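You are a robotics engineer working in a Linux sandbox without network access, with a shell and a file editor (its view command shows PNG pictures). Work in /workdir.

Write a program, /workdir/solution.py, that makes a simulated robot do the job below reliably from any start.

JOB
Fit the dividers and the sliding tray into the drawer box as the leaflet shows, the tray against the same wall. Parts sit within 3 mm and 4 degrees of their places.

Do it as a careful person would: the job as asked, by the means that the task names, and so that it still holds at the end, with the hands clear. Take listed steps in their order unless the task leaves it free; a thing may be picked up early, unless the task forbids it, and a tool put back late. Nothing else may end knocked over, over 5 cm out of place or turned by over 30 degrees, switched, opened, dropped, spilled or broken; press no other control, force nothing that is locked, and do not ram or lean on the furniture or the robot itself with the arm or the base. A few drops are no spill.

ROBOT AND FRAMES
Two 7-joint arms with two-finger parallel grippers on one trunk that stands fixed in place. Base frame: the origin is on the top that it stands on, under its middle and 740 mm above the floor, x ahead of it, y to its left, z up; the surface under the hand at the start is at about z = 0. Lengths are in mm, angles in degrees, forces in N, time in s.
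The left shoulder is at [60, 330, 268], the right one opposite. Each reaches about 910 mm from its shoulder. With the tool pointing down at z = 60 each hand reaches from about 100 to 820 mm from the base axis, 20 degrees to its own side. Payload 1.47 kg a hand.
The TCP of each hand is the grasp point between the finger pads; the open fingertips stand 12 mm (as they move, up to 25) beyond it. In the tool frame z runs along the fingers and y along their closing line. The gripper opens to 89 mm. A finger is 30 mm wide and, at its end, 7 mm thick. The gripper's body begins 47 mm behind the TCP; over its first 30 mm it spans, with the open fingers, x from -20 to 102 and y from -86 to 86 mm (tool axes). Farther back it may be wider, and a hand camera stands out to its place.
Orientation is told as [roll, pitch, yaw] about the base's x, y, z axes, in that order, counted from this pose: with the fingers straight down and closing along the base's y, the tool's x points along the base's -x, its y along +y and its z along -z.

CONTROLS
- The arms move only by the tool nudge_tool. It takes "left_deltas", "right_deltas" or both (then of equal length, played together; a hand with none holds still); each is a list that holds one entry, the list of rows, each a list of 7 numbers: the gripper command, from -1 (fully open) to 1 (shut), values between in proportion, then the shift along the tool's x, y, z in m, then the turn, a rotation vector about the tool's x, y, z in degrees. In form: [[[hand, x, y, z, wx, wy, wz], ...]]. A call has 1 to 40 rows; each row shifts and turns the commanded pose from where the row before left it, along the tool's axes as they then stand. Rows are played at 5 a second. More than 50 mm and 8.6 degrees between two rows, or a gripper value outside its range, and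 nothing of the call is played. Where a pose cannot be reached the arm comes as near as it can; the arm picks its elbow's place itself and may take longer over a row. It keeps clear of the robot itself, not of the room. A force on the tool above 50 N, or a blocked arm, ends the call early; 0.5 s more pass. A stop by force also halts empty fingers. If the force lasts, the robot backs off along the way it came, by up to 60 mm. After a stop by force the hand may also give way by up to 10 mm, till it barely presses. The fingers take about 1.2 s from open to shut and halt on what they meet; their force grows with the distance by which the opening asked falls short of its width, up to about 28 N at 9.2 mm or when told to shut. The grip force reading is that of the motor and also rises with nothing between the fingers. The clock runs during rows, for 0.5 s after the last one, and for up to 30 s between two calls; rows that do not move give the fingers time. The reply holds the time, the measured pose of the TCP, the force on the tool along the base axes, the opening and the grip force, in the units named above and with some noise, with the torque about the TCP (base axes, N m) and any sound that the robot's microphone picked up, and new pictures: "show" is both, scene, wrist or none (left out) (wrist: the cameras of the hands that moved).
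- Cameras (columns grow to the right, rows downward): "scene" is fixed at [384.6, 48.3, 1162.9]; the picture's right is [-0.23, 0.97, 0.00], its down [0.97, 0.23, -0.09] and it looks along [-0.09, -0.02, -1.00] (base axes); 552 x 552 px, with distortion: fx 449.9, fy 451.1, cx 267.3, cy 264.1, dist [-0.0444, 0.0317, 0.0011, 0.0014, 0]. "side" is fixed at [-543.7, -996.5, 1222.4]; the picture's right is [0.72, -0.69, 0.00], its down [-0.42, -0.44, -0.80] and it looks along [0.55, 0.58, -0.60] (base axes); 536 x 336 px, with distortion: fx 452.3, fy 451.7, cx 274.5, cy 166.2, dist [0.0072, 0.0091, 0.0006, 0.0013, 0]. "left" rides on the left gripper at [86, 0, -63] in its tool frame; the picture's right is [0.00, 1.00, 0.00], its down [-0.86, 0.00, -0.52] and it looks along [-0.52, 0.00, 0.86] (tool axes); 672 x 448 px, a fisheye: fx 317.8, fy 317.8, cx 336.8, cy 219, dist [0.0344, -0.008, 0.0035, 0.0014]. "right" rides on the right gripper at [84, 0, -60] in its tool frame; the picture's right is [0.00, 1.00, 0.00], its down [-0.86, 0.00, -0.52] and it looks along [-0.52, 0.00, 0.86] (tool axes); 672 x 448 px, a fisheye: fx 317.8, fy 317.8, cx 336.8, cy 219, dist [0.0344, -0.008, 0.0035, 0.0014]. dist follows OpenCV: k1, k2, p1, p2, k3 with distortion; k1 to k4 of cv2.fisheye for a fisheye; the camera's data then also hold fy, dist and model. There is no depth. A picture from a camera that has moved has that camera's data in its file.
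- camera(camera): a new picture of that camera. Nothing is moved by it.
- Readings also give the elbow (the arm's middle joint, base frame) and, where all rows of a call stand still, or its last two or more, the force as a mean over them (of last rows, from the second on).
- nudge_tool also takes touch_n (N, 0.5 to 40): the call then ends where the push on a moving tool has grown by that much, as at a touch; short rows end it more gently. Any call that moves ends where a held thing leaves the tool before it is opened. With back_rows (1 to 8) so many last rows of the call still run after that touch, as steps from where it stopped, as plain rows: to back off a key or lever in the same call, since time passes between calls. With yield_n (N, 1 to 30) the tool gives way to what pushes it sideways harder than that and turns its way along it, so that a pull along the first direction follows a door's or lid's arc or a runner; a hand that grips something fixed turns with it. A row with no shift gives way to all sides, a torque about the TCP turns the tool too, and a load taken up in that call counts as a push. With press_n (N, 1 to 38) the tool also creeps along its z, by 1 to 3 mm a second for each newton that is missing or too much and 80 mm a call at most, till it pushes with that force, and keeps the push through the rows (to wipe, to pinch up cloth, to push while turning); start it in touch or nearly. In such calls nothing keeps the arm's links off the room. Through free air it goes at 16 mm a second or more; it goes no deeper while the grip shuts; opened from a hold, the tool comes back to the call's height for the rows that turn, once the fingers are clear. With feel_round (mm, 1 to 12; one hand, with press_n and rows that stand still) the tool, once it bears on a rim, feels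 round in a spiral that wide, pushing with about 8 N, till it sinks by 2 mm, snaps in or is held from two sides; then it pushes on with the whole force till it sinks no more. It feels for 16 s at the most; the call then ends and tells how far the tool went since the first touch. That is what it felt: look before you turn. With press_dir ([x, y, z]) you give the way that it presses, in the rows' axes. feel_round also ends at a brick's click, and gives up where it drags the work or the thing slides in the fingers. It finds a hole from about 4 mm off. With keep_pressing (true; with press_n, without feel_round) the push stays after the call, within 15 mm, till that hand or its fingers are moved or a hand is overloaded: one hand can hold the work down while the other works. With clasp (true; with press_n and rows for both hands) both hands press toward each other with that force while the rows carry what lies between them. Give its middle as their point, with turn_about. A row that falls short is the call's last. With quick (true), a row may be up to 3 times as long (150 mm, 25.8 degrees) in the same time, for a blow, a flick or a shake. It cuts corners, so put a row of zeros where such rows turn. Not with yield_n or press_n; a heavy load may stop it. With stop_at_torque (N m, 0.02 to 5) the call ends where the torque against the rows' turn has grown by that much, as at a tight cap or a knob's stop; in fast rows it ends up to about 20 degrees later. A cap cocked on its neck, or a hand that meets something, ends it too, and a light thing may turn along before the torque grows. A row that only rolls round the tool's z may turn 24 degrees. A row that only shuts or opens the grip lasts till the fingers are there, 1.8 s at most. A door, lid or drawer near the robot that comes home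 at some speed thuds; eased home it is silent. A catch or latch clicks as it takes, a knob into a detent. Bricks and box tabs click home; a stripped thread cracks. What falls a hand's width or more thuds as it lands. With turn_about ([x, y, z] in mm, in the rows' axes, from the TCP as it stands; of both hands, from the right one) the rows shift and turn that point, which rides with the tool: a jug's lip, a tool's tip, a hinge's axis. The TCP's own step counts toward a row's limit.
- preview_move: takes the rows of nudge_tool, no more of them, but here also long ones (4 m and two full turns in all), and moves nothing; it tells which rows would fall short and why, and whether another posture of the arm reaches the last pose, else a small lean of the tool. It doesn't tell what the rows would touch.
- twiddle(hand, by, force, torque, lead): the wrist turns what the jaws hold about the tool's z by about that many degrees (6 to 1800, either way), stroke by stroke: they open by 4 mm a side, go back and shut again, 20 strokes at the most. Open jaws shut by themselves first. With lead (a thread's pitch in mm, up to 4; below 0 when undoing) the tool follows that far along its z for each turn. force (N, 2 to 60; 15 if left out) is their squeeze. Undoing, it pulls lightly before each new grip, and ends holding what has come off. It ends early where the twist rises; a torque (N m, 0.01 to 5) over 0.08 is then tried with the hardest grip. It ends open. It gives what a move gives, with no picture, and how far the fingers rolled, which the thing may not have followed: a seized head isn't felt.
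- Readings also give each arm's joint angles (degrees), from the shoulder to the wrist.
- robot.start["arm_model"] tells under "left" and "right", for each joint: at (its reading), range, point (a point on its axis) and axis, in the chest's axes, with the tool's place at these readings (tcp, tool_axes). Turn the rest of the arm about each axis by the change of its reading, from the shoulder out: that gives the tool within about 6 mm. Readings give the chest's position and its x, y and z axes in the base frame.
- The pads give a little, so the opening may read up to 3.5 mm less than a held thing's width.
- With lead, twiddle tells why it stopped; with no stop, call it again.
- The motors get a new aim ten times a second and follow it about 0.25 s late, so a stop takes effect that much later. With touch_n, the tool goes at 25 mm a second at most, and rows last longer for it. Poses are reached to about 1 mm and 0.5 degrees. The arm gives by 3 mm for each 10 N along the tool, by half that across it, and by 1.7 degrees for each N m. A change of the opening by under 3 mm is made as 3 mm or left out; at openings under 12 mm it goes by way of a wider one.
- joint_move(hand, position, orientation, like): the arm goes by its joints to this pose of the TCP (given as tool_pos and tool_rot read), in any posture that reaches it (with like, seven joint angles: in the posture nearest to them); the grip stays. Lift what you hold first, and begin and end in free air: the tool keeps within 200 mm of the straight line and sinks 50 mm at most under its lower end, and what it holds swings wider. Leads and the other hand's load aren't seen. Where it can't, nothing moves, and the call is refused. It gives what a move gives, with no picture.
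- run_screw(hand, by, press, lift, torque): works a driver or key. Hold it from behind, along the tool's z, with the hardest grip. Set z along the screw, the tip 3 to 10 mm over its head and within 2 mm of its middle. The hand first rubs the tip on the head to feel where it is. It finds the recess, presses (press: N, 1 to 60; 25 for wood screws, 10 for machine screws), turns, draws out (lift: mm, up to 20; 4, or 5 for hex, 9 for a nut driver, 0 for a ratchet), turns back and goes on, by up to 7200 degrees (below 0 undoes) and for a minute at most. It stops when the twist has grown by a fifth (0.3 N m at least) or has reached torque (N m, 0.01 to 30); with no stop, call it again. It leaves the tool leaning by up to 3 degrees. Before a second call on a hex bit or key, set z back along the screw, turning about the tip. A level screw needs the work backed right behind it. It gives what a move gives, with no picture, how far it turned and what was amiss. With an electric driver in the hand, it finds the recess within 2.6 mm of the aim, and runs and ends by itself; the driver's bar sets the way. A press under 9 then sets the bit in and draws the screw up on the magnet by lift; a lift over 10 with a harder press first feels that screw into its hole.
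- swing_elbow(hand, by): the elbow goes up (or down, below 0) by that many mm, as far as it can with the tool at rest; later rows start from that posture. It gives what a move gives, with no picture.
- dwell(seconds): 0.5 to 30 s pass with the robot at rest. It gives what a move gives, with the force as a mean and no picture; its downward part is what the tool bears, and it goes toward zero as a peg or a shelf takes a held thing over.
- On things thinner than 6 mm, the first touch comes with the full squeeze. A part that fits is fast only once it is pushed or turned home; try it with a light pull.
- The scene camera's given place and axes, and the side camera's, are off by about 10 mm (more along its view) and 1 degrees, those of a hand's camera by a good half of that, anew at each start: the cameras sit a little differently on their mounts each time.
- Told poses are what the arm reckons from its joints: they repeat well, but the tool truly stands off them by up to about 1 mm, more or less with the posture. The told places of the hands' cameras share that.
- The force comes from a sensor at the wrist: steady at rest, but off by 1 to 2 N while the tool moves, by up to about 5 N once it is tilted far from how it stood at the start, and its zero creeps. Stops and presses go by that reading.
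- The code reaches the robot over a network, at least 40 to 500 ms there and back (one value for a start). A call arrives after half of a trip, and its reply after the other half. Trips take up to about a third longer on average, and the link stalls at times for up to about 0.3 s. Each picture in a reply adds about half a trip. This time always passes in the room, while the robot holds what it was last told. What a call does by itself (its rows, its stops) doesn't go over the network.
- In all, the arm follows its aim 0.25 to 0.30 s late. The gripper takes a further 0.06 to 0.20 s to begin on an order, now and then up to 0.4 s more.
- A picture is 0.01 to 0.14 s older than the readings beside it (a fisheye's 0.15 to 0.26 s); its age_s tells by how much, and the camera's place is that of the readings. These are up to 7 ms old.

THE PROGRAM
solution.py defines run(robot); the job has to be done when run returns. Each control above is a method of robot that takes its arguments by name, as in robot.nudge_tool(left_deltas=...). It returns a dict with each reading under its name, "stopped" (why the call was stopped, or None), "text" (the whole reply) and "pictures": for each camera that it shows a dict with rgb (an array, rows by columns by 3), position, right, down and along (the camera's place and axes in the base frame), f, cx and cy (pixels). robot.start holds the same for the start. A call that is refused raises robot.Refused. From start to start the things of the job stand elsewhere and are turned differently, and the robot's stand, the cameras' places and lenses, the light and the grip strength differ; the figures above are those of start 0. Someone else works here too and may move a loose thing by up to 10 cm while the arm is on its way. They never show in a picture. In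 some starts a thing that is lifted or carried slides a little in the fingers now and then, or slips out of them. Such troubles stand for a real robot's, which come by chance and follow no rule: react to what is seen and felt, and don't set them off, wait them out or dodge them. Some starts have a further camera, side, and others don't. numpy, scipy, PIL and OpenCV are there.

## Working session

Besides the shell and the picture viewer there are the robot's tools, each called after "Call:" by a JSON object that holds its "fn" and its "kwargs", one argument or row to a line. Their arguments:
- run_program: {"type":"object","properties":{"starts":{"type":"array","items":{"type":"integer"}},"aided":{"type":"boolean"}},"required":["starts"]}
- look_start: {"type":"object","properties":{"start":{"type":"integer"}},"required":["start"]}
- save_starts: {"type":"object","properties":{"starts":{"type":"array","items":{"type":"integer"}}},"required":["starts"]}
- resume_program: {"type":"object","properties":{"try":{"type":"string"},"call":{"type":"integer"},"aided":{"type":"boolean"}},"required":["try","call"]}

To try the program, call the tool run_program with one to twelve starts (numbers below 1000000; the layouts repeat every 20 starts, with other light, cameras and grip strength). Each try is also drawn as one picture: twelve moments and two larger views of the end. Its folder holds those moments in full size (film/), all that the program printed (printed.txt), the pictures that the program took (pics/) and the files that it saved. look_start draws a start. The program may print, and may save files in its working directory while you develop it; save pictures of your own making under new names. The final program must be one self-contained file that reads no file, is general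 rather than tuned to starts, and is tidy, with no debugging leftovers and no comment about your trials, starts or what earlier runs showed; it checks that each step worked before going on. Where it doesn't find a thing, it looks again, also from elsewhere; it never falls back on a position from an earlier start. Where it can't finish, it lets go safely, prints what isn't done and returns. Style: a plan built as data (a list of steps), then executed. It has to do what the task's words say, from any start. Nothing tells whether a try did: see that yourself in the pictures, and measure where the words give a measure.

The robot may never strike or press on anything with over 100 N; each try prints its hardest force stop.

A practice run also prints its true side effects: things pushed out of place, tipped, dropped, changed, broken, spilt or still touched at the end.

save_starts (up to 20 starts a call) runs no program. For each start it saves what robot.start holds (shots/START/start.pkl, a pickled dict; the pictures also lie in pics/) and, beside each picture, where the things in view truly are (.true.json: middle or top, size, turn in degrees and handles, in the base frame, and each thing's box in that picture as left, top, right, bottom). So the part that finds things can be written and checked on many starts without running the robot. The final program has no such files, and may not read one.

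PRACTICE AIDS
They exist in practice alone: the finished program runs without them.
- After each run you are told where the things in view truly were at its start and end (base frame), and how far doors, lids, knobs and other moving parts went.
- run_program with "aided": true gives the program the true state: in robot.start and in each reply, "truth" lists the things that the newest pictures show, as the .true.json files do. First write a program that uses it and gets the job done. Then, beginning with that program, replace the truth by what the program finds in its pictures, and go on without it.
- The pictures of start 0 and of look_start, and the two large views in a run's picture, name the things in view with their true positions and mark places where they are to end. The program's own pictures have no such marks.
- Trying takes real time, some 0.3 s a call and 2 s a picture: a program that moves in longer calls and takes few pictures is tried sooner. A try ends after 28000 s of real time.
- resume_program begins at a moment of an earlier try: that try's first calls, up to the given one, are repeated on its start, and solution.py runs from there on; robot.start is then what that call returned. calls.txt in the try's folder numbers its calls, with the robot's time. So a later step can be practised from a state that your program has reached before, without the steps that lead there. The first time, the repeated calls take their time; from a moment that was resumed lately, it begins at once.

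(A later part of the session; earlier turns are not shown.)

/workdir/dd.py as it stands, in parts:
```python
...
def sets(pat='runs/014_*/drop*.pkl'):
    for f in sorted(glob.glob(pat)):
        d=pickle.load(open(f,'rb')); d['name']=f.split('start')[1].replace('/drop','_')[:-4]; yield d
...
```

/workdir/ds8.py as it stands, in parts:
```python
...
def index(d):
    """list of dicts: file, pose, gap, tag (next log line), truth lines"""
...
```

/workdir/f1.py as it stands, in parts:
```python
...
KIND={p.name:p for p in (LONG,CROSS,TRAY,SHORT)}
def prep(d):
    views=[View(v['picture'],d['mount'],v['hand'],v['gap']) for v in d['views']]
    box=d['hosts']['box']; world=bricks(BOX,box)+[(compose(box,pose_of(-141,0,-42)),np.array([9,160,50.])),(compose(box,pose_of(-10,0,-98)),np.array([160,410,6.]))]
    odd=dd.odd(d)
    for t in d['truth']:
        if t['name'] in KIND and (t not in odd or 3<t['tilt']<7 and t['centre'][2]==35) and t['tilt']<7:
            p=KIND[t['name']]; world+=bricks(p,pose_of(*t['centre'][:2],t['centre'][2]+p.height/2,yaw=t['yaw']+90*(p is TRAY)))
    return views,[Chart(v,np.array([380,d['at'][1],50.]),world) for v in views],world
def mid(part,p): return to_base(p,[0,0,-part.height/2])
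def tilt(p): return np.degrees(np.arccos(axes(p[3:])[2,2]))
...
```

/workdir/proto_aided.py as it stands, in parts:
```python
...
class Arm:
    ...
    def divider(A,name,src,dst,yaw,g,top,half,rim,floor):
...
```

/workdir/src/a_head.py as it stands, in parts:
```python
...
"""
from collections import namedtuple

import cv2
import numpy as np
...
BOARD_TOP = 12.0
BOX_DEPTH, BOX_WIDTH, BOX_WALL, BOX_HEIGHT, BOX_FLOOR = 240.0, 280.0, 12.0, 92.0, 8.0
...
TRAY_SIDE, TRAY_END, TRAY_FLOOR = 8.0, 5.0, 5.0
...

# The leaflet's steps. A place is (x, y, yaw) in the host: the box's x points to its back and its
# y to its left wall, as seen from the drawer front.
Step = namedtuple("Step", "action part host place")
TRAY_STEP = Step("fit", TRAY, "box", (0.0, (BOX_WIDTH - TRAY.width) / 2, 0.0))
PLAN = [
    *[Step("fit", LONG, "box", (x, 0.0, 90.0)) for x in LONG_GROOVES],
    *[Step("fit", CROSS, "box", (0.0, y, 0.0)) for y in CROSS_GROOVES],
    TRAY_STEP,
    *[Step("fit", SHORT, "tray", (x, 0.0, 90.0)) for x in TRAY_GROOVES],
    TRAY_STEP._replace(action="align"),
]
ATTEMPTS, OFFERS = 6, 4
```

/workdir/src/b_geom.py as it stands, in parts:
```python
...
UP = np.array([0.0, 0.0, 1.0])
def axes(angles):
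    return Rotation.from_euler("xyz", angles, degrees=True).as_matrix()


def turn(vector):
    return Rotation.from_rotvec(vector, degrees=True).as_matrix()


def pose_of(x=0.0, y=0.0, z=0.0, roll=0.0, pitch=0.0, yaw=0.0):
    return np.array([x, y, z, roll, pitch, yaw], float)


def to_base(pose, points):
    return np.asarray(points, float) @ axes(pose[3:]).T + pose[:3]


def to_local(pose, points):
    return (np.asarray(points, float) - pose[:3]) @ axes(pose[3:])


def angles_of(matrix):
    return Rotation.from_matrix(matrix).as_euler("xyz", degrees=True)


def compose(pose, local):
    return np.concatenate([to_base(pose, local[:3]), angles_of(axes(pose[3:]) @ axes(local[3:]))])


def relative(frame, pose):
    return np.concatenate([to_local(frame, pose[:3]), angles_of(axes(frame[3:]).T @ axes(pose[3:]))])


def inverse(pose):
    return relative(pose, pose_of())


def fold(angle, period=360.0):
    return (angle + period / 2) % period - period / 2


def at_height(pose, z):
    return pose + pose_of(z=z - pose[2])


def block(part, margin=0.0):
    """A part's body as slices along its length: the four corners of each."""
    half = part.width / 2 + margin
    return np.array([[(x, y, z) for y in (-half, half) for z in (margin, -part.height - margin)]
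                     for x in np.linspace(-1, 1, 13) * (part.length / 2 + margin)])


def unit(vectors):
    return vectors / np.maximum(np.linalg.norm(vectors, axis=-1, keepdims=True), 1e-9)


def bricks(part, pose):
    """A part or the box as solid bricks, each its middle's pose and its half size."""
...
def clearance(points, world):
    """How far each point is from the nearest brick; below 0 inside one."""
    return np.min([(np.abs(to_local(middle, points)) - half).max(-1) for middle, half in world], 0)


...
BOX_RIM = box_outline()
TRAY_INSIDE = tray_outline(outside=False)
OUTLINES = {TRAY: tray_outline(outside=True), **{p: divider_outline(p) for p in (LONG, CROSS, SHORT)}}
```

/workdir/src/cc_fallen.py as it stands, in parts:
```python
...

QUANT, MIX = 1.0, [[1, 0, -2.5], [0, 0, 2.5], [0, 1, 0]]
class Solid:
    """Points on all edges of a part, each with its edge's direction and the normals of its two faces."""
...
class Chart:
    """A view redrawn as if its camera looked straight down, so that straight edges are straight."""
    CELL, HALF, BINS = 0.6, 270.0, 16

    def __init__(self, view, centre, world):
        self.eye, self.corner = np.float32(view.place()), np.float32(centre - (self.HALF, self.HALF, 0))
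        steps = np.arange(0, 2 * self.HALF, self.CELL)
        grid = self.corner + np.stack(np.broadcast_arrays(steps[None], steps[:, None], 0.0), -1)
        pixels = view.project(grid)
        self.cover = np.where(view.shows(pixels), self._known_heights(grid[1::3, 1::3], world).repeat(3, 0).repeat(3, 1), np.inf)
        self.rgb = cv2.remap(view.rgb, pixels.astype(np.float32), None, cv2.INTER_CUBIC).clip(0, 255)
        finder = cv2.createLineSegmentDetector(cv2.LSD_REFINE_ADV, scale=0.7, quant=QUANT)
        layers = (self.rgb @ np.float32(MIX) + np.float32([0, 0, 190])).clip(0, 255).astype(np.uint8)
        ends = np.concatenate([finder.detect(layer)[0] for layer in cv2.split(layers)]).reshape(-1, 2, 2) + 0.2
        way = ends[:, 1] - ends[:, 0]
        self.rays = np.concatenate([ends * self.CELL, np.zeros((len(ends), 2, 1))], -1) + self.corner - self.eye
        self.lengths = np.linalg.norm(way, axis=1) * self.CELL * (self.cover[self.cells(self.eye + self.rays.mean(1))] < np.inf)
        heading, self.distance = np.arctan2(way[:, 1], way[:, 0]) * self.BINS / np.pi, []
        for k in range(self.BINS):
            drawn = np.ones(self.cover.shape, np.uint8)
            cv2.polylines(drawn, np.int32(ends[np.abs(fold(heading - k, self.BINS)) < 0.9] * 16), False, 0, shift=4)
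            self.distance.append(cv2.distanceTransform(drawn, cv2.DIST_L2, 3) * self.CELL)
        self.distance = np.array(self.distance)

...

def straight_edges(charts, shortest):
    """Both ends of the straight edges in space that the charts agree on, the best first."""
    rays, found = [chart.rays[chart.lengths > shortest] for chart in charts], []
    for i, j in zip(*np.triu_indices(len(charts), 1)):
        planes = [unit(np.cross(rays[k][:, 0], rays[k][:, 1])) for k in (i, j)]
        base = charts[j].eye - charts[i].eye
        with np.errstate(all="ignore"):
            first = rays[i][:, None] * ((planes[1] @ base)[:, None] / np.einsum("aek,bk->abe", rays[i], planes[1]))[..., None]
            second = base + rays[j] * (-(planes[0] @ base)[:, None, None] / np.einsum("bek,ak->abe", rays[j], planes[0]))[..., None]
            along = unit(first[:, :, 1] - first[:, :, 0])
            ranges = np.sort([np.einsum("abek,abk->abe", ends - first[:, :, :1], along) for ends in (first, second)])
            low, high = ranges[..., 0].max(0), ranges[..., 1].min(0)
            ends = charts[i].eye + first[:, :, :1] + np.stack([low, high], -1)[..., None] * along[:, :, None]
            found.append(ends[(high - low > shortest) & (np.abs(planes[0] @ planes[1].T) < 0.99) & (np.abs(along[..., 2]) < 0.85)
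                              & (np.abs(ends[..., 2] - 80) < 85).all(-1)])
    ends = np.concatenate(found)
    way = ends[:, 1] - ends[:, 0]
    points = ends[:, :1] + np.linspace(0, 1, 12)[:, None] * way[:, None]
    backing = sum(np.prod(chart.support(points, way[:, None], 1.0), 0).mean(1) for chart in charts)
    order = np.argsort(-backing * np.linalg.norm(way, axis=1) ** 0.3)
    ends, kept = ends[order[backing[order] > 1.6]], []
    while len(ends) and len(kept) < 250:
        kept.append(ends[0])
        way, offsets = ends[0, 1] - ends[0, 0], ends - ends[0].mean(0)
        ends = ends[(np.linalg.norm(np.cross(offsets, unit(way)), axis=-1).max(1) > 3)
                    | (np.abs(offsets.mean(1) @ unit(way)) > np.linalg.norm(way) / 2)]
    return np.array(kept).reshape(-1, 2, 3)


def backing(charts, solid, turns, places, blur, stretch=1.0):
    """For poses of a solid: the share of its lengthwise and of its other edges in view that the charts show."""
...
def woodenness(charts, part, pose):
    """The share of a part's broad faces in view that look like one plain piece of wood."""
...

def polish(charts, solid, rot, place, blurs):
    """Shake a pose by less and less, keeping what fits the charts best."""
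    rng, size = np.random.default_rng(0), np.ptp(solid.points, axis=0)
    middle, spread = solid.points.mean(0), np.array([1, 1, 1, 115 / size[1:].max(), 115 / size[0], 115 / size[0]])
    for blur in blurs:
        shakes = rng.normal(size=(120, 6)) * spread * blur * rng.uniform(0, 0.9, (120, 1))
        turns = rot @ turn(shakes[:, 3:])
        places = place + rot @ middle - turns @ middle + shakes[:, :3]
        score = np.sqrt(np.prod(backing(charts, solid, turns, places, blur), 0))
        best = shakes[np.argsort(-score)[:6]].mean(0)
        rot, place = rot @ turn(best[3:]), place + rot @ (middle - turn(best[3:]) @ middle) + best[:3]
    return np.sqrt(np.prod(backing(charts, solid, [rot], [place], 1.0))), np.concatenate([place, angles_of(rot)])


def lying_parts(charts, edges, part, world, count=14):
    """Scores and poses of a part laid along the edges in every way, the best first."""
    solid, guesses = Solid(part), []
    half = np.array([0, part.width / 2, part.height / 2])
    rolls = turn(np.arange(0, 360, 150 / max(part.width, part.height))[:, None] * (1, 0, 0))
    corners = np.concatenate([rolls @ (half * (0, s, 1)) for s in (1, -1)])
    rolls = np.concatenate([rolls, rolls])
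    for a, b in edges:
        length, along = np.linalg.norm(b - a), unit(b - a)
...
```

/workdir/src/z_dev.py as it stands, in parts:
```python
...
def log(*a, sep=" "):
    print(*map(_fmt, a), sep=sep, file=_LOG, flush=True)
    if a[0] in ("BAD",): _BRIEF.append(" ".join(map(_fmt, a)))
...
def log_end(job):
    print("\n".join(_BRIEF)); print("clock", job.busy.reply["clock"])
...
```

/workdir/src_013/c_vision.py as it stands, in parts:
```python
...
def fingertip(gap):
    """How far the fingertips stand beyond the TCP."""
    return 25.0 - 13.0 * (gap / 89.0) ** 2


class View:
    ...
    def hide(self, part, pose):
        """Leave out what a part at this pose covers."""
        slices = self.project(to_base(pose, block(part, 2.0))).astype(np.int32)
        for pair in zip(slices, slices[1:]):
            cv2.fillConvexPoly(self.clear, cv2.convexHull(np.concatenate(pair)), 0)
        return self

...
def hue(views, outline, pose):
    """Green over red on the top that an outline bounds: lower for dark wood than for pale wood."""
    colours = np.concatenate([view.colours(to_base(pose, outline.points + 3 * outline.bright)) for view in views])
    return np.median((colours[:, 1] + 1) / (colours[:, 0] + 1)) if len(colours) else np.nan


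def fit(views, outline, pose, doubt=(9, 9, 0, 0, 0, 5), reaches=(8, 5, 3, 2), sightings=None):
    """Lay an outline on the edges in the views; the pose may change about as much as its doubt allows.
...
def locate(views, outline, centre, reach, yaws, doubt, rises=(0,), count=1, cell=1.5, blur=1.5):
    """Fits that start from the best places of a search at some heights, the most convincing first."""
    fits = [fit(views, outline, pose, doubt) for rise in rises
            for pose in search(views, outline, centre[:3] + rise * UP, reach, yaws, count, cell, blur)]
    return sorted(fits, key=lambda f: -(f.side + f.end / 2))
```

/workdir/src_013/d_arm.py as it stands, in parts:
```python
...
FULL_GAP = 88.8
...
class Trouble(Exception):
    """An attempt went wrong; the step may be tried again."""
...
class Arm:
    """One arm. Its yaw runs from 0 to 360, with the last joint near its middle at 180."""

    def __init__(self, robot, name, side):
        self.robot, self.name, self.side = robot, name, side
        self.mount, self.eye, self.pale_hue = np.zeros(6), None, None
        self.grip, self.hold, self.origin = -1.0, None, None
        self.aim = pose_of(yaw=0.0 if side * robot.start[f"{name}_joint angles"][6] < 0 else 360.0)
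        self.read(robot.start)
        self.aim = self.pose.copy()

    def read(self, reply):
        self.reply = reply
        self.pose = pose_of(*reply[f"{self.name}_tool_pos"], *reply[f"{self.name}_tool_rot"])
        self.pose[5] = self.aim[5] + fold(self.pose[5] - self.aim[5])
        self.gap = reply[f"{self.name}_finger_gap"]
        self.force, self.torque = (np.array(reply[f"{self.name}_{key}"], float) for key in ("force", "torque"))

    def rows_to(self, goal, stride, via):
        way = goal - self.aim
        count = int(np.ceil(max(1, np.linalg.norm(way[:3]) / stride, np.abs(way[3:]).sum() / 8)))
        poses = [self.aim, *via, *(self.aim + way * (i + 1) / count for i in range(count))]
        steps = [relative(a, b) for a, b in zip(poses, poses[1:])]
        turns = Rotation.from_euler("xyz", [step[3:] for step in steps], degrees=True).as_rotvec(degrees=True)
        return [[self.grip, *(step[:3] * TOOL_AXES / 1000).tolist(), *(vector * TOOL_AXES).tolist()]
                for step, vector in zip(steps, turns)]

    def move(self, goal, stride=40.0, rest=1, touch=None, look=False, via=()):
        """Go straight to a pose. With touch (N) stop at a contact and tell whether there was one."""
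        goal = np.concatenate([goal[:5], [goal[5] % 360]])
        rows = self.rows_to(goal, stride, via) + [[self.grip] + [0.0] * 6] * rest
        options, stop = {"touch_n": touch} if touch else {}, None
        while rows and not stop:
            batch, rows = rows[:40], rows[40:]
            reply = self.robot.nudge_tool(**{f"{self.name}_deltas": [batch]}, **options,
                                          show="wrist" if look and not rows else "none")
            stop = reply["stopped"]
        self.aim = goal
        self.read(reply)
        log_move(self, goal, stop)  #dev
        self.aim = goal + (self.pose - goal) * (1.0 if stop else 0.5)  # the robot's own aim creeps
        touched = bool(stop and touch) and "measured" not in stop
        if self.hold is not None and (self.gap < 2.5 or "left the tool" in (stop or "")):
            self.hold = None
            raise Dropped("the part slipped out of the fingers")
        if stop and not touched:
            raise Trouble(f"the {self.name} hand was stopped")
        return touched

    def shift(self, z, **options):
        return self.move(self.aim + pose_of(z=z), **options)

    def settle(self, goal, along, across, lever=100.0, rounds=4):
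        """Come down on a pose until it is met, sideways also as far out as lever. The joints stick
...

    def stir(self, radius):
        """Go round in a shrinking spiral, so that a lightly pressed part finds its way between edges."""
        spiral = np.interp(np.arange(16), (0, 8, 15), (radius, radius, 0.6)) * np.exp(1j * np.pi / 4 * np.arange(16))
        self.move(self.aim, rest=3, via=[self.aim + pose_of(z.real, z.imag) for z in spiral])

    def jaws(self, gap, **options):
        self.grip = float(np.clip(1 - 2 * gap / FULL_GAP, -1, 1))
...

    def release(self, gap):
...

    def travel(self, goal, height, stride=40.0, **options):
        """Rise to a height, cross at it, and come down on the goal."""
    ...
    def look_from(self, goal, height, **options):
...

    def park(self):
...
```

```bash
cd /workdir && cp -r src src_014 && python3 - <<'E'
s=open('src/a_head.py').read()
a=s.index("# play:"); b=s.index("# The leaflet's steps")
s=s[:a]+'''# stir: how far a part may be rubbed along its length; touch: the push (N) it takes without turning in the grip
Part = namedtuple("Part", "name length width height stir touch", defaults=(0, 0))
LONG = Part("long divider", 288.0, 6.0, 45.0, 2.1, 2.4)
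CROSS = Part("cross divider", 248.0, 6.0, 45.0, 2.1, 2.6)
TRAY = Part("sliding tray", 234.0, 104.0, 36.0, 3.0, 3.0)
SHORT = Part("tray divider", 93.0, 6.0, 30.0, 1.8, 4.0)
BOX = Part("box", BOX_DEPTH + 2 * BOX_WALL, BOX_WIDTH + 2 * BOX_WALL, BOX_HEIGHT)
WALLS = {BOX: (BOX_WALL, BOX_WALL, BOX_FLOOR), TRAY: (TRAY_END, TRAY_SIDE, TRAY_FLOOR)}

# What stands fixed round the box, each with the middle of its top as seen from the middle of the rim.
FIXTURES = [
    (BOX, (0, 0, 0)),
    (Part("drawer front", 20, 320, 100), (-142, 0, 8)),
    (Part("board", 320, 820, BOARD_TOP), (-10, 0, -BOX_HEIGHT)),
    (Part("table", 900, 1500, 30), (0, 0, -BOX_HEIGHT - BOARD_TOP)),
    (Part("leaflets", 150, 1500, 270), (265, 0, 166)),
]

'''+s[b:]
s=s.replace('Step("fit"','Step("install"').replace("ATTEMPTS, OFFERS = 6, 4","ATTEMPTS, OFFERS = 10, 2")
s=s.replace("from collections import namedtuple\n","from collections import namedtuple\nfrom itertools import product\n")
open('src/a_head.py','w').write(s)

s=open('src/b_geom.py').read()
s=s.replace('''def block(part''','''def lean(pose):
    """How far a pose's own z is from straight up."""
    return np.degrees(np.arccos(np.clip(axes(pose[3:])[2, 2], -1, 1)))


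def block(part''')
open('src/b_geom.py','w').write(s)

s=open('src/cc_fallen.py').read()
s=s.replace("QUANT, MIX = 1.0, [[1, 0, -2.5], [0, 0, 2.5], [0, 1, 0]]\n","")
s=s.replace("quant=QUANT","quant=1.0").replace("np.float32(MIX) + np.float32([0, 0, 190])","self.LAYERS + (0, 0, 190)")
s=s.replace("    CELL, HALF, BINS = 0.6, 270.0, 16\n","    CELL, HALF, BINS = 0.6, 270.0, 16\n    LAYERS = np.float32([[1, 0, -2.5], [0, 0, 2.5], [0, 1, 0]])  # red, blue, and green against red\n")
a=s.index("def lying_parts")
s=s[:a]+'''def guesses(charts, solid, part):
    """Scores and poses of a part laid along each of the charts' straight edges."""
    half = np.array([0, part.width / 2, part.height / 2])
    rolls = turn(np.arange(0, 360, 150 / max(part.width, part.height))[:, None] * (1, 0, 0))
    corners, rolls = np.concatenate([rolls @ (half * (0, s, 1)) for s in (1, -1)]), np.concatenate([rolls, rolls])
    for a, b in straight_edges(charts, 30, part.length + 15):
        length, along = np.linalg.norm(b - a), unit(b - a)
        side = unit(np.cross(UP, along))
        frame = np.stack([along, side, np.cross(along, side)], 1)
        turns, middles = frame @ rolls, (a + b) / 2 + corners @ frame.T
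        score = backing(charts, solid, turns, middles + turns[..., 2] * half[2], 1.5, length / part.length)[0]
        score[middles[:, 2] - np.abs(turns[:, 2]) @ half < -5] = 0
        reach = abs(part.length - length) / 2 + 4
        for _ in range(3):
            k = score.argmax()
            shifts = np.tile(middles[k] + np.arange(-reach, reach, 2.5)[:, None] * along, (2, 1))
            flips = np.repeat([turns[k], turns[k] * (1, -1, -1)], len(shifts) // 2, 0)
            if part in (SHORT, TRAY):  # a tray divider has no top, and the tray is taken to lie open
                flips[flips[:, 2, 2] < (0 if part is SHORT else -0.3)] *= (1, -1, -1)
            places = shifts + flips[..., 2] * half[2]
            whole = np.prod(backing(charts, solid, flips, places, 2.0), 0)
            yield whole.max(), np.concatenate([places[whole.argmax()], angles_of(flips[whole.argmax()])])
            score[np.linalg.norm(middles - middles[k], axis=1) < 5] = 0


def middle_of(part, pose):
    return to_base(pose, -part.height / 2 * UP)


def find_loose(views, part, centre, world):
    """The score and pose of the likeliest part of a kind, in any attitude, that is not in the known world."""
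    charts, solid = [Chart(view, np.array([*centre[:2], 50.0]), world) for view in views], Solid(part)
    tried, best = [], (0.0, None)
    for _, pose in sorted(guesses(charts, solid, part), key=lambda guess: -guess[0]):
        buried = np.mean(clearance(to_base(pose, block(part, -2.9)), world) < 0)
        if buried < 0.3 and all(np.linalg.norm(middle_of(part, pose) - middle) > 4 for middle in tried):
            tried.append(middle_of(part, pose))
            score, pose = polish(charts, solid, pose)
            score *= 1 - np.mean(clearance(to_base(pose, block(part, -2.9)), world) < 0)
            score *= 1 if part is TRAY else min(1, 0.4 + woodenness(charts, part, pose))
            best = max(best, (score, pose), key=lambda pair: pair[0])
        if len(tried) == 16:
            break
    return best
'''
s=s.replace("def straight_edges(charts, shortest):","def straight_edges(charts, shortest, longest):")
s=s.replace("(high - low > shortest) & (np.abs(planes[0] @ planes[1].T) < 0.99) & (np.abs(along[..., 2]) < 0.85)\n                              & (np.abs(ends[..., 2] - 80) < 85).all(-1)","(high - low > shortest) & (high - low < longest) & (np.abs(planes[0] @ planes[1].T) < 0.99)\n                              & (np.abs(along[..., 2]) < 0.93) & (np.abs(ends[..., 2] - 80) < 85).all(-1)")
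s=s.replace("def polish(charts, solid, rot, place, blurs):","def polish(charts, solid, pose):")
s=s.replace("    rng, size = np.random","    rot, place = axes(pose[3:]), pose[:3]\n    rng, size = np.random").replace("for blur in blurs:","for blur in np.geomspace(3, 0.5, 16):")
s=s.replace("    backing = sum(np.prod","    votes = sum(np.prod").replace("np.argsort(-backing *","np.argsort(-votes *").replace("backing[order]","votes[order]")
open('src/cc_fallen.py','w').write(s)
E
cat > f3.py <<'E'
from f1 import *
import pickle
from multiprocessing import Pool
cv2.setNumThreads(1)
def work(d):
    part=KIND[d['part']]; t0=time.time()
    views,charts,world=prep(d); s,p=find_loose(views,part,np.array([380,d['at'][1]]),world)
    odd=dd.odd(d); out='-'
    if odd and p is not None:
        m=mid(part,p); t=min(odd,key=lambda t:np.linalg.norm(m-t['centre'])); e=np.linalg.norm(m-t['centre'])
        if e<8: out='HIT %.1f tilt %.0f/%d'%(e,tilt(p),t['tilt'])
    print(d['name'],part.name[:6],'%.0fs'%(time.time()-t0),[t['tilt'] for t in odd],'%.2f'%s,out,flush=True)
if __name__=='__main__':
    D=[d for d in dd.sets() if not sys.argv[1:] or any(d['name'].startswith(a) for a in sys.argv[1:])]
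    with Pool(2) as p: R=p.map(work,D,1)
E
OMP_NUM_THREADS=1 OPENBLAS_NUM_THREADS=1 python3 f3.py | sort
```

```text
131_0 long d 14s [90] 0.77 HIT 2.0 tilt 90/90
131_1 cross  11s [6, 125] 0.65 HIT 1.2 tilt 126/125
131_2 tray d 7s [] 0.55 -
131_3 slidin 15s [0] 0.76 HIT 0.4 tilt 0/0
131_4 long d 14s [143, 76] 0.75 HIT 1.7 tilt 76/76
132_1 long d 13s [115] 0.84 HIT 0.8 tilt 114/115
132_3 cross  13s [0, 5] 0.45 -
132_4 cross  16s [0, 5] 0.36 -
132_5 slidin 18s [0] 0.71 HIT 1.1 tilt 1/0
133_0 long d 15s [] 0.50 -
133_3 cross  13s [] 0.45 -
133_4 cross  24s [] 0.43 -
133_5 slidin 35s [10] 0.80 HIT 0.7 tilt 10/10
134_7 tray d 56s [90] 0.73 HIT 1.3 tilt 91/90
134_8 tray d 16s [90] 0.47 -
134_9 tray d 8s [90] 0.49 -
135_0 long d 14s [25] 0.76 HIT 0.8 tilt 25/25
135_1 cross  12s [6] 0.49 -
135_2 tray d 8s [90] 0.75 HIT 0.5 tilt 89/90
135_3 slidin 16s [90] 0.66 HIT 0.7 tilt 90/90
135_4 long d 14s [26, 88] 0.74 HIT 0.7 tilt 89/88
136_7 tray d 9s [0] 0.60 HIT 0.7 tilt 2/0
136_8 tray d 9s [5, 0] 0.67 HIT 0.6 tilt 5/5
136_9 tray d 8s [5, 0] 0.75 HIT 0.4 tilt 5/5
137_0 long d 15s [0] 0.63 HIT 1.1 tilt 0/0
137_1 cross  12s [] 0.53 -
137_2 tray d 8s [] 0.54 -
137_3 slidin 17s [2] 0.75 HIT 0.5 tilt 2/2
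137_4 long d 15s [0, 90] 0.83 HIT 0.8 tilt 91/90
138_3 cross  12s [] 0.46 -
138_4 cross  15s [13] 0.81 HIT 0.6 tilt 13/13
138_5 slidin 34s [13] 0.75 HIT 0.6 tilt 13/13
139_7 tray d 10s [18] 0.64 HIT 0.1 tilt 18/18
139_8 tray d 24s [18, 118] 0.67 HIT 0.7 tilt 62/118
139_9 tray d 10s [18, 118] 0.67 HIT 0.8 tilt 62/118
140_7 tray d 8s [0] 0.68 HIT 1.1 tilt 1/0
140_8 tray d 9s [8] 0.54 HIT 0.7 tilt 8/8
140_9 tray d 8s [8] 0.55 HIT 0.8 tilt 6/8
141_3 cross  12s [28] 0.56 HIT 0.8 tilt 29/28
141_4 cross  12s [28] 0.42 -
141_5 slidin 25s [180] 0.56 HIT 0.7 tilt 0/180
```

```bash
cd /workdir && cat > src/cg_grips.py <<'E'


# ---------------------------------------------------------------- grips on parts in any attitude

KNUCKLES = 32.0
# side: where the part is taken; hold: the part's pose in the hand; spare: how much less deep will do
Grip = namedtuple("Grip", "side hand hold thickness opening spare plain")


def hand_shape(gap):
    """Points on the surface of a hand with this opening."""
    half, tip, knuckle = gap / 2, -fingertip(gap), 56 + 0.3 * gap
    corners = np.array([(half, 18), (half, tip), (half + 9, tip), (half + 17, -8), (half + 22, 18),
                        (half + 22, KNUCKLES), (knuckle, KNUCKLES), (knuckle, 77)])
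    profile = np.concatenate([np.linspace(a, b, int(np.linalg.norm(b - a) / 5) + 2)[1:] for a, b in zip(corners, corners[1:])])
    points = [(x * (20 if z > 20 else 15), s * y, z) for y, z in profile for s in (1, -1) for x in np.linspace(-1, 1, 5)]
    points += product(range(-104, 21, 8), range(-32, 33, 8), [46])
    points += [(48 * np.cos(a), 48 * np.sin(a), z) for a in np.arange(0, 6.2, 0.25) for z in (77, 120, 180, 250)]
    return np.array(points)


def has_room(hands, gap, world):
    shape = hand_shape(gap)
    return all(clearance(to_base(hand, shape), world).min() > 0.8 for hand in hands)


def way_in(hand):
    """The poses that a hand passes on its way to a grip, last first."""
    start = compose(hand, pose_of(z=45))
    return [hand, compose(hand, pose_of(z=20)), start, start + pose_of(z=30), start + pose_of(z=70)]


def top_grip(part, along, wall, depth, yaw):
    """The hand's pose on a part's top edge, or on the top of one of the tray's side walls."""
    return pose_of(along, wall * (TRAY.width - TRAY_SIDE) / 2 * (part is TRAY), fingertip(0) - depth, yaw=yaw)


def second_grip(part, hold):
    """Where the other hand can take a part that is held by its edges or upside down, if anywhere."""
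    first = inverse(hold)
    forward = np.sign(axes(first[3:])[0, 0])
    for way, distance in ((forward, 58), (-forward, 145)):
        if abs(first[0] + way * distance) < part.length / 2 - 3:
            return top_grip(part, first[0] + way * distance, np.sign(first[1]), 20, 90 + 90 * way)


def grips(part, pose, depth):
    """Ways to take a part, the plainest first; depth is how deep the top is best taken."""
    sides = [("top", 0, top_grip(part, 0, wall, fingertip(0), 0), (depth, 15, 9)) for wall in ((1, -1) if part is TRAY else (0,))]
    sides += [("edges", 2, pose_of(0, s * part.width / 2, -part.height / 2, -90 * s), (13, 5)) for s in (1, -1)]
    sides += [("bottom", 3, pose_of(z=-part.height, roll=180), (18, 9))] * (part is not TRAY)
    ways = []
    for side, cost, frame, depths in sides:
        thickness = part.height if side == "edges" else TRAY_SIDE if part is TRAY else part.width
        tilts = (0, -20, 20), ((0, -25, 25, -50, 50) if side == "top" else (0,))
        for along, deep, yaw, roll, pitch in product(np.linspace(-0.5, 0.5, 17) * part.length, depths, (0, 180), *tilts):
            ways.append((cost + abs(along) / 60 + (depths[0] - deep) / 15 + abs(roll) / 12 + abs(pitch) / 15,
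                         side, frame, thickness, along, min(deep, depths[0]), yaw, roll, pitch))
    for _, side, frame, thickness, along, deep, yaw, roll, pitch in sorted(ways, key=lambda way: way[0]):
        pads, back = compose(frame, pose_of(along, 0, 4 - deep, pitch=pitch, yaw=yaw)), pose_of(z=fingertip(thickness) - 4)
        hand, hold = compose(pose, compose(compose(pads, pose_of(roll=roll)), back)), inverse(compose(pads, back))
        if lean(hand) < 52 and (side == "top" or second_grip(part, hold) is not None):
            plain = side == "top" and along == roll == pitch == 0 and lean(pose) < 3
            for opening in (thickness + 16, thickness + 8):
                yield Grip(side, hand, hold, thickness, opening, deep - (3 if side == "edges" else 7), plain)
E
python3 - <<'E'
s=open('/workdir/src/d_arm.py').read()
s=s.replace('''    """One arm. Its yaw runs from 0 to 360, with the last joint near its middle at 180."""''','''    """One arm. Its last joint is at its middle where the hand's camera is on the side away from the shoulder."""''')
s=s.replace("        self.grip, self.hold, self.origin = -1.0, None, None\n","        self.shoulder = np.add(robot.start[\"chest position\"], robot.start[\"arm_model\"][name][\"point\"][0])\n        self.grip, self.hold = -1.0, None\n")
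s=s.replace('''    def rows_to(''','''    def twist(self, pose):
        """About how far the last joint is from its middle at a pose."""
        return fold(pose[5] - 180 - np.degrees(np.arctan2(*(pose[:3] - self.shoulder)[1::-1])))

    def reaches(self, pose):
        return np.linalg.norm(to_base(pose, 247 * UP) - self.shoulder) < 680 and abs(self.twist(pose)) < 155

    def rows_to(''')
s=s.replace("        goal = np.concatenate([goal[:5], [goal[5] % 360]])\n","        goal = pose_of(*goal[:5], self.twist(goal) + 180 + fold(goal[5] - 180 - self.twist(goal)))\n")
s=s.replace('''    def stir(self, radius):''','''    def stir(self, along, across):''')
s=s.replace('''        spiral = np.interp(np.arange(16), (0, 8, 15), (radius, radius, 0.6)) * np.exp(1j * np.pi / 4 * np.arange(16))
        self.move(self.aim, rest=3, via=[self.aim + pose_of(z.real, z.imag) for z in spiral])''','''        spiral = np.interp(np.arange(16), (0, 8, 15), (1, 1, 0.25)) * np.exp(1j * np.pi / 4 * np.arange(16))
        self.move(self.aim, rest=3, via=[compose(self.aim, pose_of(z.real * along, z.imag * across)) for z in spiral])''')
open('/workdir/src/d_arm.py','w').write(s)
E
cat > src/e_job.py <<'E'


# ---------------------------------------------------------------- the job

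RIM = BOARD_TOP + BOX_HEIGHT
CLEAR, HIGH = RIM + 90.0, RIM + 160.0
ASIDE = 490.0


def convincing(found, side=0.7, end=0.45):
    return found.side >= side and found.end >= end


class Job:
    def __init__(self, robot):
        self.left, self.right = Arm(robot, "left", 1), Arm(robot, "right", -1)
        self.hosts, self.busy, self.done = {}, self.left, []
        self.standing = []  # the parts last seen standing beside the box, with their poses
        self.stray = None  # where the present step's part was last, once it has left its stand
        self.right.park()

    # -- what is where

    def other(self, arm):
        return self.right if arm is self.left else self.left

    def above_box(self, x, y, z, yaw=180.0):
        return compose(self.hosts["box"], pose_of(x, y, z, yaw=yaw))

    def in_box(self, pose):
        return np.all(np.abs(to_local(self.hosts["box"], pose[:3])[:2]) < (BOX_DEPTH / 2, BOX_WIDTH / 2))

    def seat(self, step):
        """The pose of a step's part when it is home."""
        floor = BOX_HEIGHT - BOX_FLOOR if step.host == "box" else TRAY.height - TRAY_FLOOR
        height = step.part.height + (LONG.height if step.part is TRAY else 0)
        return compose(self.hosts[step.host], pose_of(*step.place[:2], height - floor, yaw=step.place[2]))

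    def world(self):
        """All that is known to be there, as bricks."""
        things = [(part, self.above_box(*place, yaw=0)) for part, place in FIXTURES] + self.standing
        things += [(step.part, self.hosts["tray"] if step.part is TRAY else self.seat(step)) for step in self.done]
        return [brick for part, pose in things for brick in bricks(part, pose)]

    # -- looking

    def use(self, arm):
        """Make room for an arm, and correct its camera's mount before its first work."""
        if self.busy is not arm:
            self.busy.park()
            self.busy = arm
        if "box" not in self.hosts:
            self.find_box(arm)
        if arm.eye is None:
            self.calibrate(arm)

    def find_box(self, arm):
        for x, y, z in ((440, 0, 320), (440, 130, 320), (440, -130, 320), (360, 0, 360), (500, 0, 360)):
            view = arm.look_from(pose_of(x, y, z, yaw=180), z)
            found = locate([view], BOX_RIM, pose_of(x - 50, y, RIM), (140, 260), np.arange(-30, 31, 2),
                           (10, 10, 8, 1, 1, 2), np.arange(-24, 25, 6), cell=2.5, blur=2.5)[0]
            log("box seen", found)  #dev
            if convincing(found, 0.65, 0.65):
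                self.hosts["box"] = pose_of(*found.pose[:2], RIM, yaw=found.pose[5])
                return
        raise Trouble("the drawer box was not found")

    def calibrate(self, arm):
        side, views, sightings = arm.side, [], []
        for x, y, z, yaw in ((45, -60, 130, 180), (45, 60, 130, 180), (45, 0, 55, 180), (0, -65 * side, 55, 180 - 90 * side),
                             (-35, -65 * side, 130, 180 - 90 * side), (0, 65 * side, 110, 180 + 90 * side)):
            z = max(z, 95 * (self.stray is not None))
            view = arm.look_from(self.above_box(x, y, z, yaw), RIM + z)
            found = locate([view], BOX_RIM, self.hosts["box"], (32, 32), self.hosts["box"][5] + np.arange(-3, 4),
                           (10, 10, 8, 1, 1, 2), np.arange(-24, 25, 6), cell=2.0, blur=2.0)[0]
            log("sighting", found)  #dev
            if convincing(found, 0.6, 0.6):
                views.append(view)
                sightings.append(found.pose)
        found = fit(views, BOX_RIM, self.hosts["box"], (15, 15, 0.3, 0, 0, 5), (30, 5, 3, 2), sightings) if len(views) > 3 else None
        log("calibrated", found, arm.mount)  #dev
        if not found or not convincing(found, 0.7, 0.7):
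            arm.mount[:] = 0
            del self.hosts["box"]
            raise Trouble("the box's rim was not seen well enough")
        self.hosts["box"] = at_height(found.pose, RIM)
        arm.eye, arm.pale_hue = to_local(arm.pose, view.place()), hue(views, BOX_RIM, found.pose)

    def sight_host(self, name, views):
        """Bring the pose of the box or of the tray in it up to date."""
        outline, pose = (BOX_RIM if name == "box" else TRAY_INSIDE), self.hosts[name]
        doubt = (6, 6, 1.5, 0, 0, 3)
        found = fit(views, outline, pose, doubt, (6, 4, 2))
        if not convincing(found, 0.55, 0.55):
            found = locate(views, outline, pose, (100, 100), pose[5] + np.arange(-20, 21), doubt, count=3)[0]
        log("host", name, found, found.pose - pose)  #dev
        if not convincing(found, 0.55, 0.55):
            raise Trouble(f"the {name} is not where it was")
        self.hosts[name] = at_height(found.pose, pose[2])

    def standing_parts(self, arm, views, part):
        """The poses of the parts of a kind that stand upright on the board, the nearest to the box first."""
        outline, poses = OUTLINES[part], []
        centre = at_height(self.above_box(0, 310 * arm.side, 0), BOARD_TOP + part.height)
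        for found in locate(views, outline, centre, (130, 170), self.hosts["box"][5] + np.arange(-30, 31),
                            (6, 6, 6, 0, 0, 3), count=3 if part is TRAY else 8):
            right_wood = part is TRAY or (hue(views, outline, found.pose) / arm.pale_hue > 0.86) == (part is not CROSS)
            twin = any(abs(y) < 4 and abs(x) < part.length for x, y, _ in (to_local(pose, found.pose[:3]) for pose in poses))
            log("   ", part.name, found, right_wood, twin)  #dev
            if convincing(found, 0.85, 0.2) and right_wood and not twin and not self.in_box(found.pose) \
                    and abs(found.pose[2] - centre[2]) < 4:
                poses.append(at_height(found.pose, centre[2]))
        return sorted(poses, key=lambda pose: abs(to_local(self.hosts["box"], pose[:3])[1]))

    def find_standing(self, step):
        """The pose of a step's part on the board, if the busy arm finds it there."""
        part = step.part
        arm, kinds = (self.left, (LONG, CROSS)) if part in (LONG, CROSS) else (self.right, (TRAY, SHORT))
        wanted = sum(later.part is part and later.action == "install" for later in PLAN[len(self.done):])
        self.use(arm)
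        for x in (60, 0) if self.stray is None else (60,):
            views = [arm.look_from(self.above_box(x, y * arm.side, 170), RIM + 170) for y in (240, 360)]
            poses = self.standing_parts(arm, views, part)
            if len(poses) >= (1 if self.stray is None else wanted):
                self.standing = [(part, pose) for pose in poses[1:]]
                self.standing += [(kinds[1], pose) for pose in self.standing_parts(arm, views, kinds[1])] if part is kinds[0] else []
                return poses[0]

    def survey(self, centre, height):
        """Views all round a place, with the arm that is there or else with the nearer one."""
        self.use(self.busy if centre[1] * self.busy.side > -130 else self.other(self.busy))
        arm, x, spread = self.busy, np.clip(centre[0], 300, 400), 0.3 * height
        arm.grip = -1.0
        return [arm.look_from(pose_of(x + dx, centre[1] + dy, height, yaw=yaw), height) for dx, dy, yaw in (
            (-40, -spread / 2, 90), (-10, 0, 180), (65, -spread, 180), (65, spread, 180), (30, spread / 2, 270))]

    def find_stray(self, part):
        """The pose of a part that is out of its stand: near where it was last, or else anywhere."""
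        places = [self.above_box(0, y, 0) for y in (0, 230, -230, ASIDE - 40, 40 - ASIDE)]
        if self.stray is not None:
            places = [self.stray] + sorted(places, key=lambda place: abs(place[1] - self.stray[1]))
        for place in places:
            score, pose = find_loose(self.survey(place, HIGH), part, place, self.world())
            log("loose", score, pose, "from", place)  #dev
            if score > 0.4:
                place, top = middle_of(part, pose), to_base(pose, block(part))[..., 2].max()
                score, pose = find_loose(self.survey(place, max(top + 110, CLEAR)), part, place, self.world())
                log_loose(self, part, score, pose)  #dev
                if score > 0.57:
                    return pose
        raise Trouble(f"no {part.name} was found")

    # -- picking

    def grip_depth(self, part, *tops):
        """How deep the fingers can take a part without the knuckles meeting the box at any of these poses."""
        depth = 24.0 if part is TRAY else 22.0
        for pose in tops if part is not TRAY else ():
            sideways = np.abs(to_local(self.hosts["box"], to_base(pose, [(0, y, 0) for y in range(-66, 67, 3)]))[:, :2])
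            into_wall = (sideways - (BOX_DEPTH / 2, BOX_WIDTH / 2)).max(1)
            if np.any((into_wall > 0) & (into_wall < BOX_WALL)):
                depth = min(depth, pose[2] + fingertip(0) + KNUCKLES - RIM)
        return depth

    def pick(self, arm, step, pose):
        """Take a part from its stand."""
        part, pose = step.part, pose_of(*pose[:5], 180 + fold(pose[5], 180))
        line = top_grip(part, 0, 1, fingertip(0), 0)
        thickness = TRAY_SIDE if part is TRAY else part.width
        depth = self.grip_depth(part, pose, self.seat(step))
        arm.grip = 1 - 2 * (thickness + (14 if depth > 15 else 8)) / FULL_GAP
        view = arm.look_from(compose(pose, line + pose_of(8 - part.length / 2 - arm.eye[0], -arm.eye[1], 55)), CLEAR)
        found = fit([view], OUTLINES[part], pose, (6, 6, 1.5 if part is TRAY else 0, 0, 0, 3))
        log("close", found, found.pose - pose)  #dev
        if not convincing(found, 0.7, 0.3):
            raise Trouble(f"the {part.name} is no longer where it was")
        pose = at_height(found.pose, pose[2])
        above = compose(pose, line + pose_of(z=fingertip(thickness) + 7))
        arm.settle(above, 1.5, 1.0, rounds=2)
        if arm.shift(above[2] - 7 - depth - arm.pose[2], stride=5, touch=4):
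            raise Trouble(f"the fingers landed on something at the {part.name}")
        arm.jaws(0, look=True)
        held = fit([arm.view()], OUTLINES[part], pose, (0, 4, 0, 0, 0, 2))
        log("held", held, held.pose - pose, relative(arm.pose, held.pose))  #dev
        if abs(arm.gap - thickness) > 2 or held.side < 0.5:
            arm.release(arm.gap + 10)
            raise Trouble(f"the grip on the {part.name} is not right")
        arm.hold = relative(arm.pose, held.pose)
        arm.shift(25, stride=8, rest=0)

    def choose_grip(self, step, pose, failed):
        """An arm and a grip that has room on a part at this pose, and is not like one that failed."""
        part, world = step.part, self.world()
        for grip in grips(part, pose, self.grip_depth(part, self.seat(step))):
            if any(np.linalg.norm(grip.hand[:3] - hand[:3]) < 20 for hand in failed):
                continue
            if self.busy.reaches(grip.hand) and has_room(way_in(grip.hand), grip.opening, world + bricks(part, pose)):
                return grip

    def take(self, arm, grip):
        """Close on a part by a grip, and tell whether it is held."""
        start, advance = way_in(grip.hand)[2], fingertip(grip.thickness) - fingertip(grip.opening)
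        arm.grip = 1 - 2 * grip.opening / FULL_GAP
        arm.travel(start + pose_of(z=40), HIGH, rest=0)
        blocked = arm.move(start, stride=8, touch=5)
        if not blocked:
            arm.settle(start, 1.0, 1.0, rounds=2)
            if arm.move(grip.hand, stride=4, touch=3.5):
                arm.move(compose(arm.aim, pose_of(z=advance + 1)))
            blocked = to_local(grip.hand, arm.pose[:3])[2] > grip.spare
            if not blocked:
                arm.jaws(0)
                log("taken", grip.side, relative(grip.hand, arm.pose), arm.gap)  #dev
                if abs(arm.gap - grip.thickness + 1) < 3:
                    x, _, z = to_local(grip.hand, arm.pose[:3])
                    arm.hold = grip.hold - pose_of(x, 0, z)
                    if not arm.shift(50, stride=5, touch=9):
                        return True
                arm.release(grip.opening)
            arm.move(compose(arm.aim, pose_of(z=45)), stride=10, rest=0)
        return False

    def hand_over(self, giver, part):
        """Pass a part that is held by its edges or upside down to the other hand, which takes its top."""
        taker, second = self.other(giver), second_grip(part, giver.hold)

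        def hands(meeting):
            return compose(meeting, inverse(giver.hold)), compose(meeting, second)

        def ease(meeting):
            return min(axes(hand[3:])[:, 2] @ (0, arm.side, 0.7) for arm, hand in zip((giver, taker), hands(meeting)))

        giving, taking = hands(max((pose_of(360, 0, 330, roll, 0, yaw) for roll in (-90, -45, 45, 90) for yaw in (0, 180)), key=ease))
        giver.travel(giving, giving[2], stride=30)
        taking = compose(compose(giver.pose, giver.hold), second)
        taker.grip = 1 - 2 * 30 / FULL_GAP
        taker.travel(compose(taking, pose_of(z=130)), taking[2], rest=0)
        taker.move(compose(taking, pose_of(z=35)), stride=20)
        met = taker.move(taking, stride=5, touch=5)
        taker.jaws(0)
        log("handed", relative(taking, taker.pose), met, taker.gap)  #dev
        held = 3.5 < taker.gap < 10
        if held:
            taker.hold, self.busy = inverse(second), taker
        leaving = giver if held else taker
        leaving.release(leaving.gap + 20)
        leaving.move(compose(leaving.aim, pose_of(z=110)), stride=20, rest=0)
        leaving.park()
        if not held:
            raise Trouble(f"the other hand did not get the {part.name}")

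    def set_down(self, arm, part):
        """Put the held part on the bare table beside the board, pressing it level, and let go."""
        roll = 90 * np.round(inverse(arm.hold)[3] / 90)
        spots = [compose(at_height(self.above_box(x, ASIDE * arm.side + arm.side * 20 * (part is TRAY), 0, yaw), 0),
                         pose_of(z=part.width / 2 if abs(roll) == 90 else part.height * (roll == 0), roll=-roll))
                 for x in (-25, -60) for yaw in (0, 180)]
        hands = [compose(spot, inverse(arm.hold)) for spot in spots]
        hand = max(hands, key=lambda hand: 2 * has_room([hand + pose_of(z=10)], 6, self.world()) + arm.reaches(hand))
        arm.travel(hand + pose_of(z=70), HIGH, stride=30, rest=0)
        for touch in (7, 3):
            arm.move(hand - pose_of(z=30), stride=5, touch=touch)
            log("set down", arm.pose - hand)  #dev
        arm.shift(2.5)
        arm.release(arm.gap + 14)
        self.stray = arm.pose.copy()
        arm.move(compose(arm.aim, pose_of(z=40)), stride=10, rest=0)

    def recover(self, step):
        """Get a plain hold on a part that is out of its stand; one that lies awry is first stood on the
        table. Tell whether it is held, rather than found at its place."""
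        part, failed = step.part, []
        for _ in range(ATTEMPTS):
            pose = self.find_stray(part)
            self.stray, miss = pose, relative(self.seat(step), pose)
            if np.linalg.norm(miss[:3]) < 2.5 and lean(pose) < 3 and abs(fold(miss[5], 180)) < 2:
                return False
            grip = self.choose_grip(step, pose, failed)
            log("grip", grip)  #dev
            if grip is None:
                break
            if not self.take(self.busy, grip):
                failed.append(grip.hand)
            elif grip.plain:
                return True
            else:
                if grip.side != "top":
                    self.hand_over(self.busy, part)
                self.set_down(self.busy, part)
                failed = []
        raise Trouble(f"the {part.name} could not be got hold of")

    # -- fitting

    def hand_for(self, arm, step, bottom, offset):
        """The hand's pose that has the held part over its place, with its lower edge at a height."""
        seat = at_height(self.seat(step), bottom + step.part.height)
        hands = [compose(compose(seat + pose_of(yaw=yaw), offset), inverse(arm.hold)) for yaw in (0, 180)]
        return min(hands, key=lambda hand: abs(fold(hand[5] - 180 + 45 * arm.side)))

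    def look_ahead(self, arm, step):
        """Carry the held part over its place and see from there how its host stands."""
        hand = self.hand_for(arm, step, RIM + 30, pose_of())
        over_wall = compose(hand, pose_of(9 - step.part.length / 2 - arm.eye[0]))
        view = arm.look_from(over_wall, over_wall[2], stride=30)
        self.sight_host(step.host, [view.hide(step.part, compose(arm.pose, arm.hold))])

    def bears(self, arm, part, idle):
        """Whether the held part rests on something, rather than rubs, going by the wrist's readings."""
        force, torque = (np.array([arm.force, arm.torque]) - idle) @ axes(arm.pose[3:])
        torque -= np.cross(to_base(arm.hold, -part.height * UP) / 1000, force)
        rubbing = np.hypot(*force[:2])
        log("probe", force, torque)  #dev
        return force[2] > 0.9 + 0.5 * rubbing or abs(torque[1]) > 0.11 + rubbing * part.length / 4500

    def enter(self, arm, step):
        """Let the held part down past the rim in small steps; where it bears on the rim, rub it in."""
        part = step.part
        for _ in range(OFFERS):
            self.look_ahead(arm, step)
            goal = self.hand_for(arm, step, self.hosts[step.host][2], pose_of())
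            goal[:3] -= axes(self.hosts["box"][3:])[:, 1] * 5 * (part is TRAY)
            arm.settle(goal + pose_of(z=18), 0.7, 0.9, part.length / 2, rounds=3)
            log("offer", relative(goal + pose_of(z=18), arm.pose))  #dev
            idle, rim, calm = np.array([arm.force, arm.torque]), goal[2], 0
            arm.move(goal + pose_of(z=0.5), stride=4, rest=0, touch=part.touch)
            goal[2] = arm.aim[2]
            while calm < 3 or goal[2] > rim - 11:
                goal[2] -= 1.6 if calm < 2 or goal[2] > rim - 5 else 4
                arm.move(goal, rest=3)
                calm += 1
                for across in (2.2, 3.4):
                    if self.bears(arm, part, idle):
                        log("STIR", across, arm.pose[2] - rim)  #dev
                        arm.stir(part.stir, across)
                        goal, calm = at_height(arm.aim, goal[2]), 0
                if not calm and (self.bears(arm, part, idle) or goal[2] < rim - 17):
                    log("SNAG", part.name, step.place)  #dev
                    break
            else:
                return
            if goal[2] < rim - 5:
                break
        raise Trouble(f"the {part.name} would not go in")

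    def sink(self, arm, step):
        """Lower the held part till it stands, pushing harder only where it stops on the way."""
        home, pushes = self.seat(step)[2] - arm.hold[2], [4, 6, 9, 12]
        for _ in range(12):
            before = arm.pose[2]
            arm.move(at_height(arm.aim, home - 3), stride=4, touch=pushes[0])
            log("sunk", arm.pose[2] - home)  #dev
            if arm.pose[2] > before - 1.5:
                pushes.pop(0)
            if arm.pose[2] < home + 1.5 or not pushes:
                break
            if arm.pose[2] > home + 19:
                arm.shift(-1.6, rest=0)
                arm.stir(2.0, 2.0)
        if arm.pose[2] > home + 19:
            raise Trouble(f"the {step.part.name} does not go down")

    def slide_tray(self, arm, tray):
        """With a hold on the tray, which stands at this pose, square it and bring it up to the wall."""
        seat, grip = at_height(self.seat(TRAY_STEP), tray[2]), relative(tray, arm.pose)
        seat[5] = tray[5] + fold(seat[5] - tray[5], 180)
        wall = pose_of(*axes(self.hosts["box"][3:])[:, 1])
        goal = at_height(compose(seat, grip), arm.aim[2] + 1)
        met = arm.move(goal - 1.5 * wall, stride=2, touch=3) or arm.move(goal + 5 * wall, stride=1, touch=3)
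        log("slid", arm.pose - goal, met)  #dev

    def lay_in(self, arm, step):
        """Bring the held part down to its place and let go of it."""
        self.enter(arm, step)
        self.sink(arm, step)
        held = compose(arm.pose, arm.hold)
        if step.part is TRAY:
            self.slide_tray(arm, held)
            arm.shift(-3, stride=1, touch=3)
        elif step.part is SHORT:
            across = pose_of(*step.place[:2], yaw=step.place[2])
            across[5] += 180 * (abs(fold(held[5] - self.seat(step)[5])) > 90)
            self.slide_tray(arm, compose(held, inverse(across)))
        arm.release(20 if step.part is TRAY else 14)

    def press_home(self, arm, step):
        """Press on a divider's top with the shut fingers, and feel that it is there and down."""
        home = self.seat(step)[2] + fingertip(0)
        arm.move(at_height(arm.aim, max(arm.aim[2] + 28, home + 8)), rest=0)
        arm.jaws(0)
        if arm.gap > 2.5:
            arm.release(14)
            return False
        touched = arm.move(at_height(arm.aim, home - 6), stride=3, touch=4 if step.part is SHORT else 7)
        log("pressed", arm.pose[2] - home, touched)  #dev
        return touched and abs(arm.pose[2] - home) < 2.5

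    def tray_miss(self, arm):
        """Look from two places how far the tray is from where it belongs."""
        views = [arm.look_from(self.above_box(45, y, 105), RIM + 105) for y in (40, 130)]
        self.sight_host("box", views)
        self.hosts["tray"] = self.seat(TRAY_STEP)
        self.sight_host("tray", views)
        miss = relative(self.seat(TRAY_STEP), self.hosts["tray"])
        log("TRAY", miss)  #dev
        return np.hypot(*miss[:2]) + abs(miss[5])

    # -- the plan's actions

    def install(self, step):
        pose = self.find_standing(step)
        if pose is not None:
            self.pick(self.busy, step, pose)
        if pose is not None or self.recover(step):
            self.lay_in(self.busy, step)
            self.stray = self.seat(step)
            if step.part is not TRAY and not self.press_home(self.busy, step):
                log("BAD", step.part.name, step.place)  #dev
                raise Trouble(f"the {step.part.name} is not down in its place")
        if step.part is TRAY and self.tray_miss(self.busy) > 20:
            raise Trouble("the tray is not down in its place")

    def align(self, step):
        """Make sure that the tray stands against its wall; if not, slide it there by its middle divider."""
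        arm = self.busy
        if self.tray_miss(arm) < 1.8:
            return
        grip = compose(self.hosts["tray"], top_grip(SHORT, 0, 0, 15, 180 - 90 * arm.side))
        arm.grip = 1 - 2 * 20 / FULL_GAP
        arm.travel(grip + pose_of(z=25), CLEAR)
        if arm.shift(-25, stride=5, touch=4):
            raise Trouble("the fingers landed on something at the tray")
        arm.jaws(0)
        self.slide_tray(arm, self.hosts["tray"])
        arm.release(16)
        if self.tray_miss(arm) > 1.8:
            raise Trouble("the tray is not yet against its wall")

    def attempt(self, action, step):
        """Run an action, and tell whether it went through."""
        try:
            action(step)
            return True
        except Trouble as trouble:
            print(f"{step.part.name}: {trouble}")
            log("TROUBLE", str(trouble))  #dev
            if isinstance(trouble, Dropped):
                self.stray = self.busy.pose.copy()
            return False

    def free_hand(self, step):
        if self.busy.hold is not None:
            self.set_down(self.busy, step.part)

    def do(self, step):
        for _ in range(ATTEMPTS):
            if self.busy.hold is None and self.attempt(getattr(self, step.action), step):
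                self.done.append(step)
                self.stray = None
                return True
            self.attempt(self.free_hand, step)
        return False


def run(robot):
    job = Job(robot)
    for number, step in enumerate(PLAN):
        log("=== step", number, step)  #dev
        if not job.do(step):
            print("Not done:", ", ".join(later.part.name for later in PLAN[number:]))
            break
    job.busy.park()
    log_end(job)  #dev
E
cat src/z_dev.py | head -5
```

```text
np.set_printoptions(precision=2, suppress=True, linewidth=200)
_LOG = open("log.txt", "w")
_BRIEF = []
```

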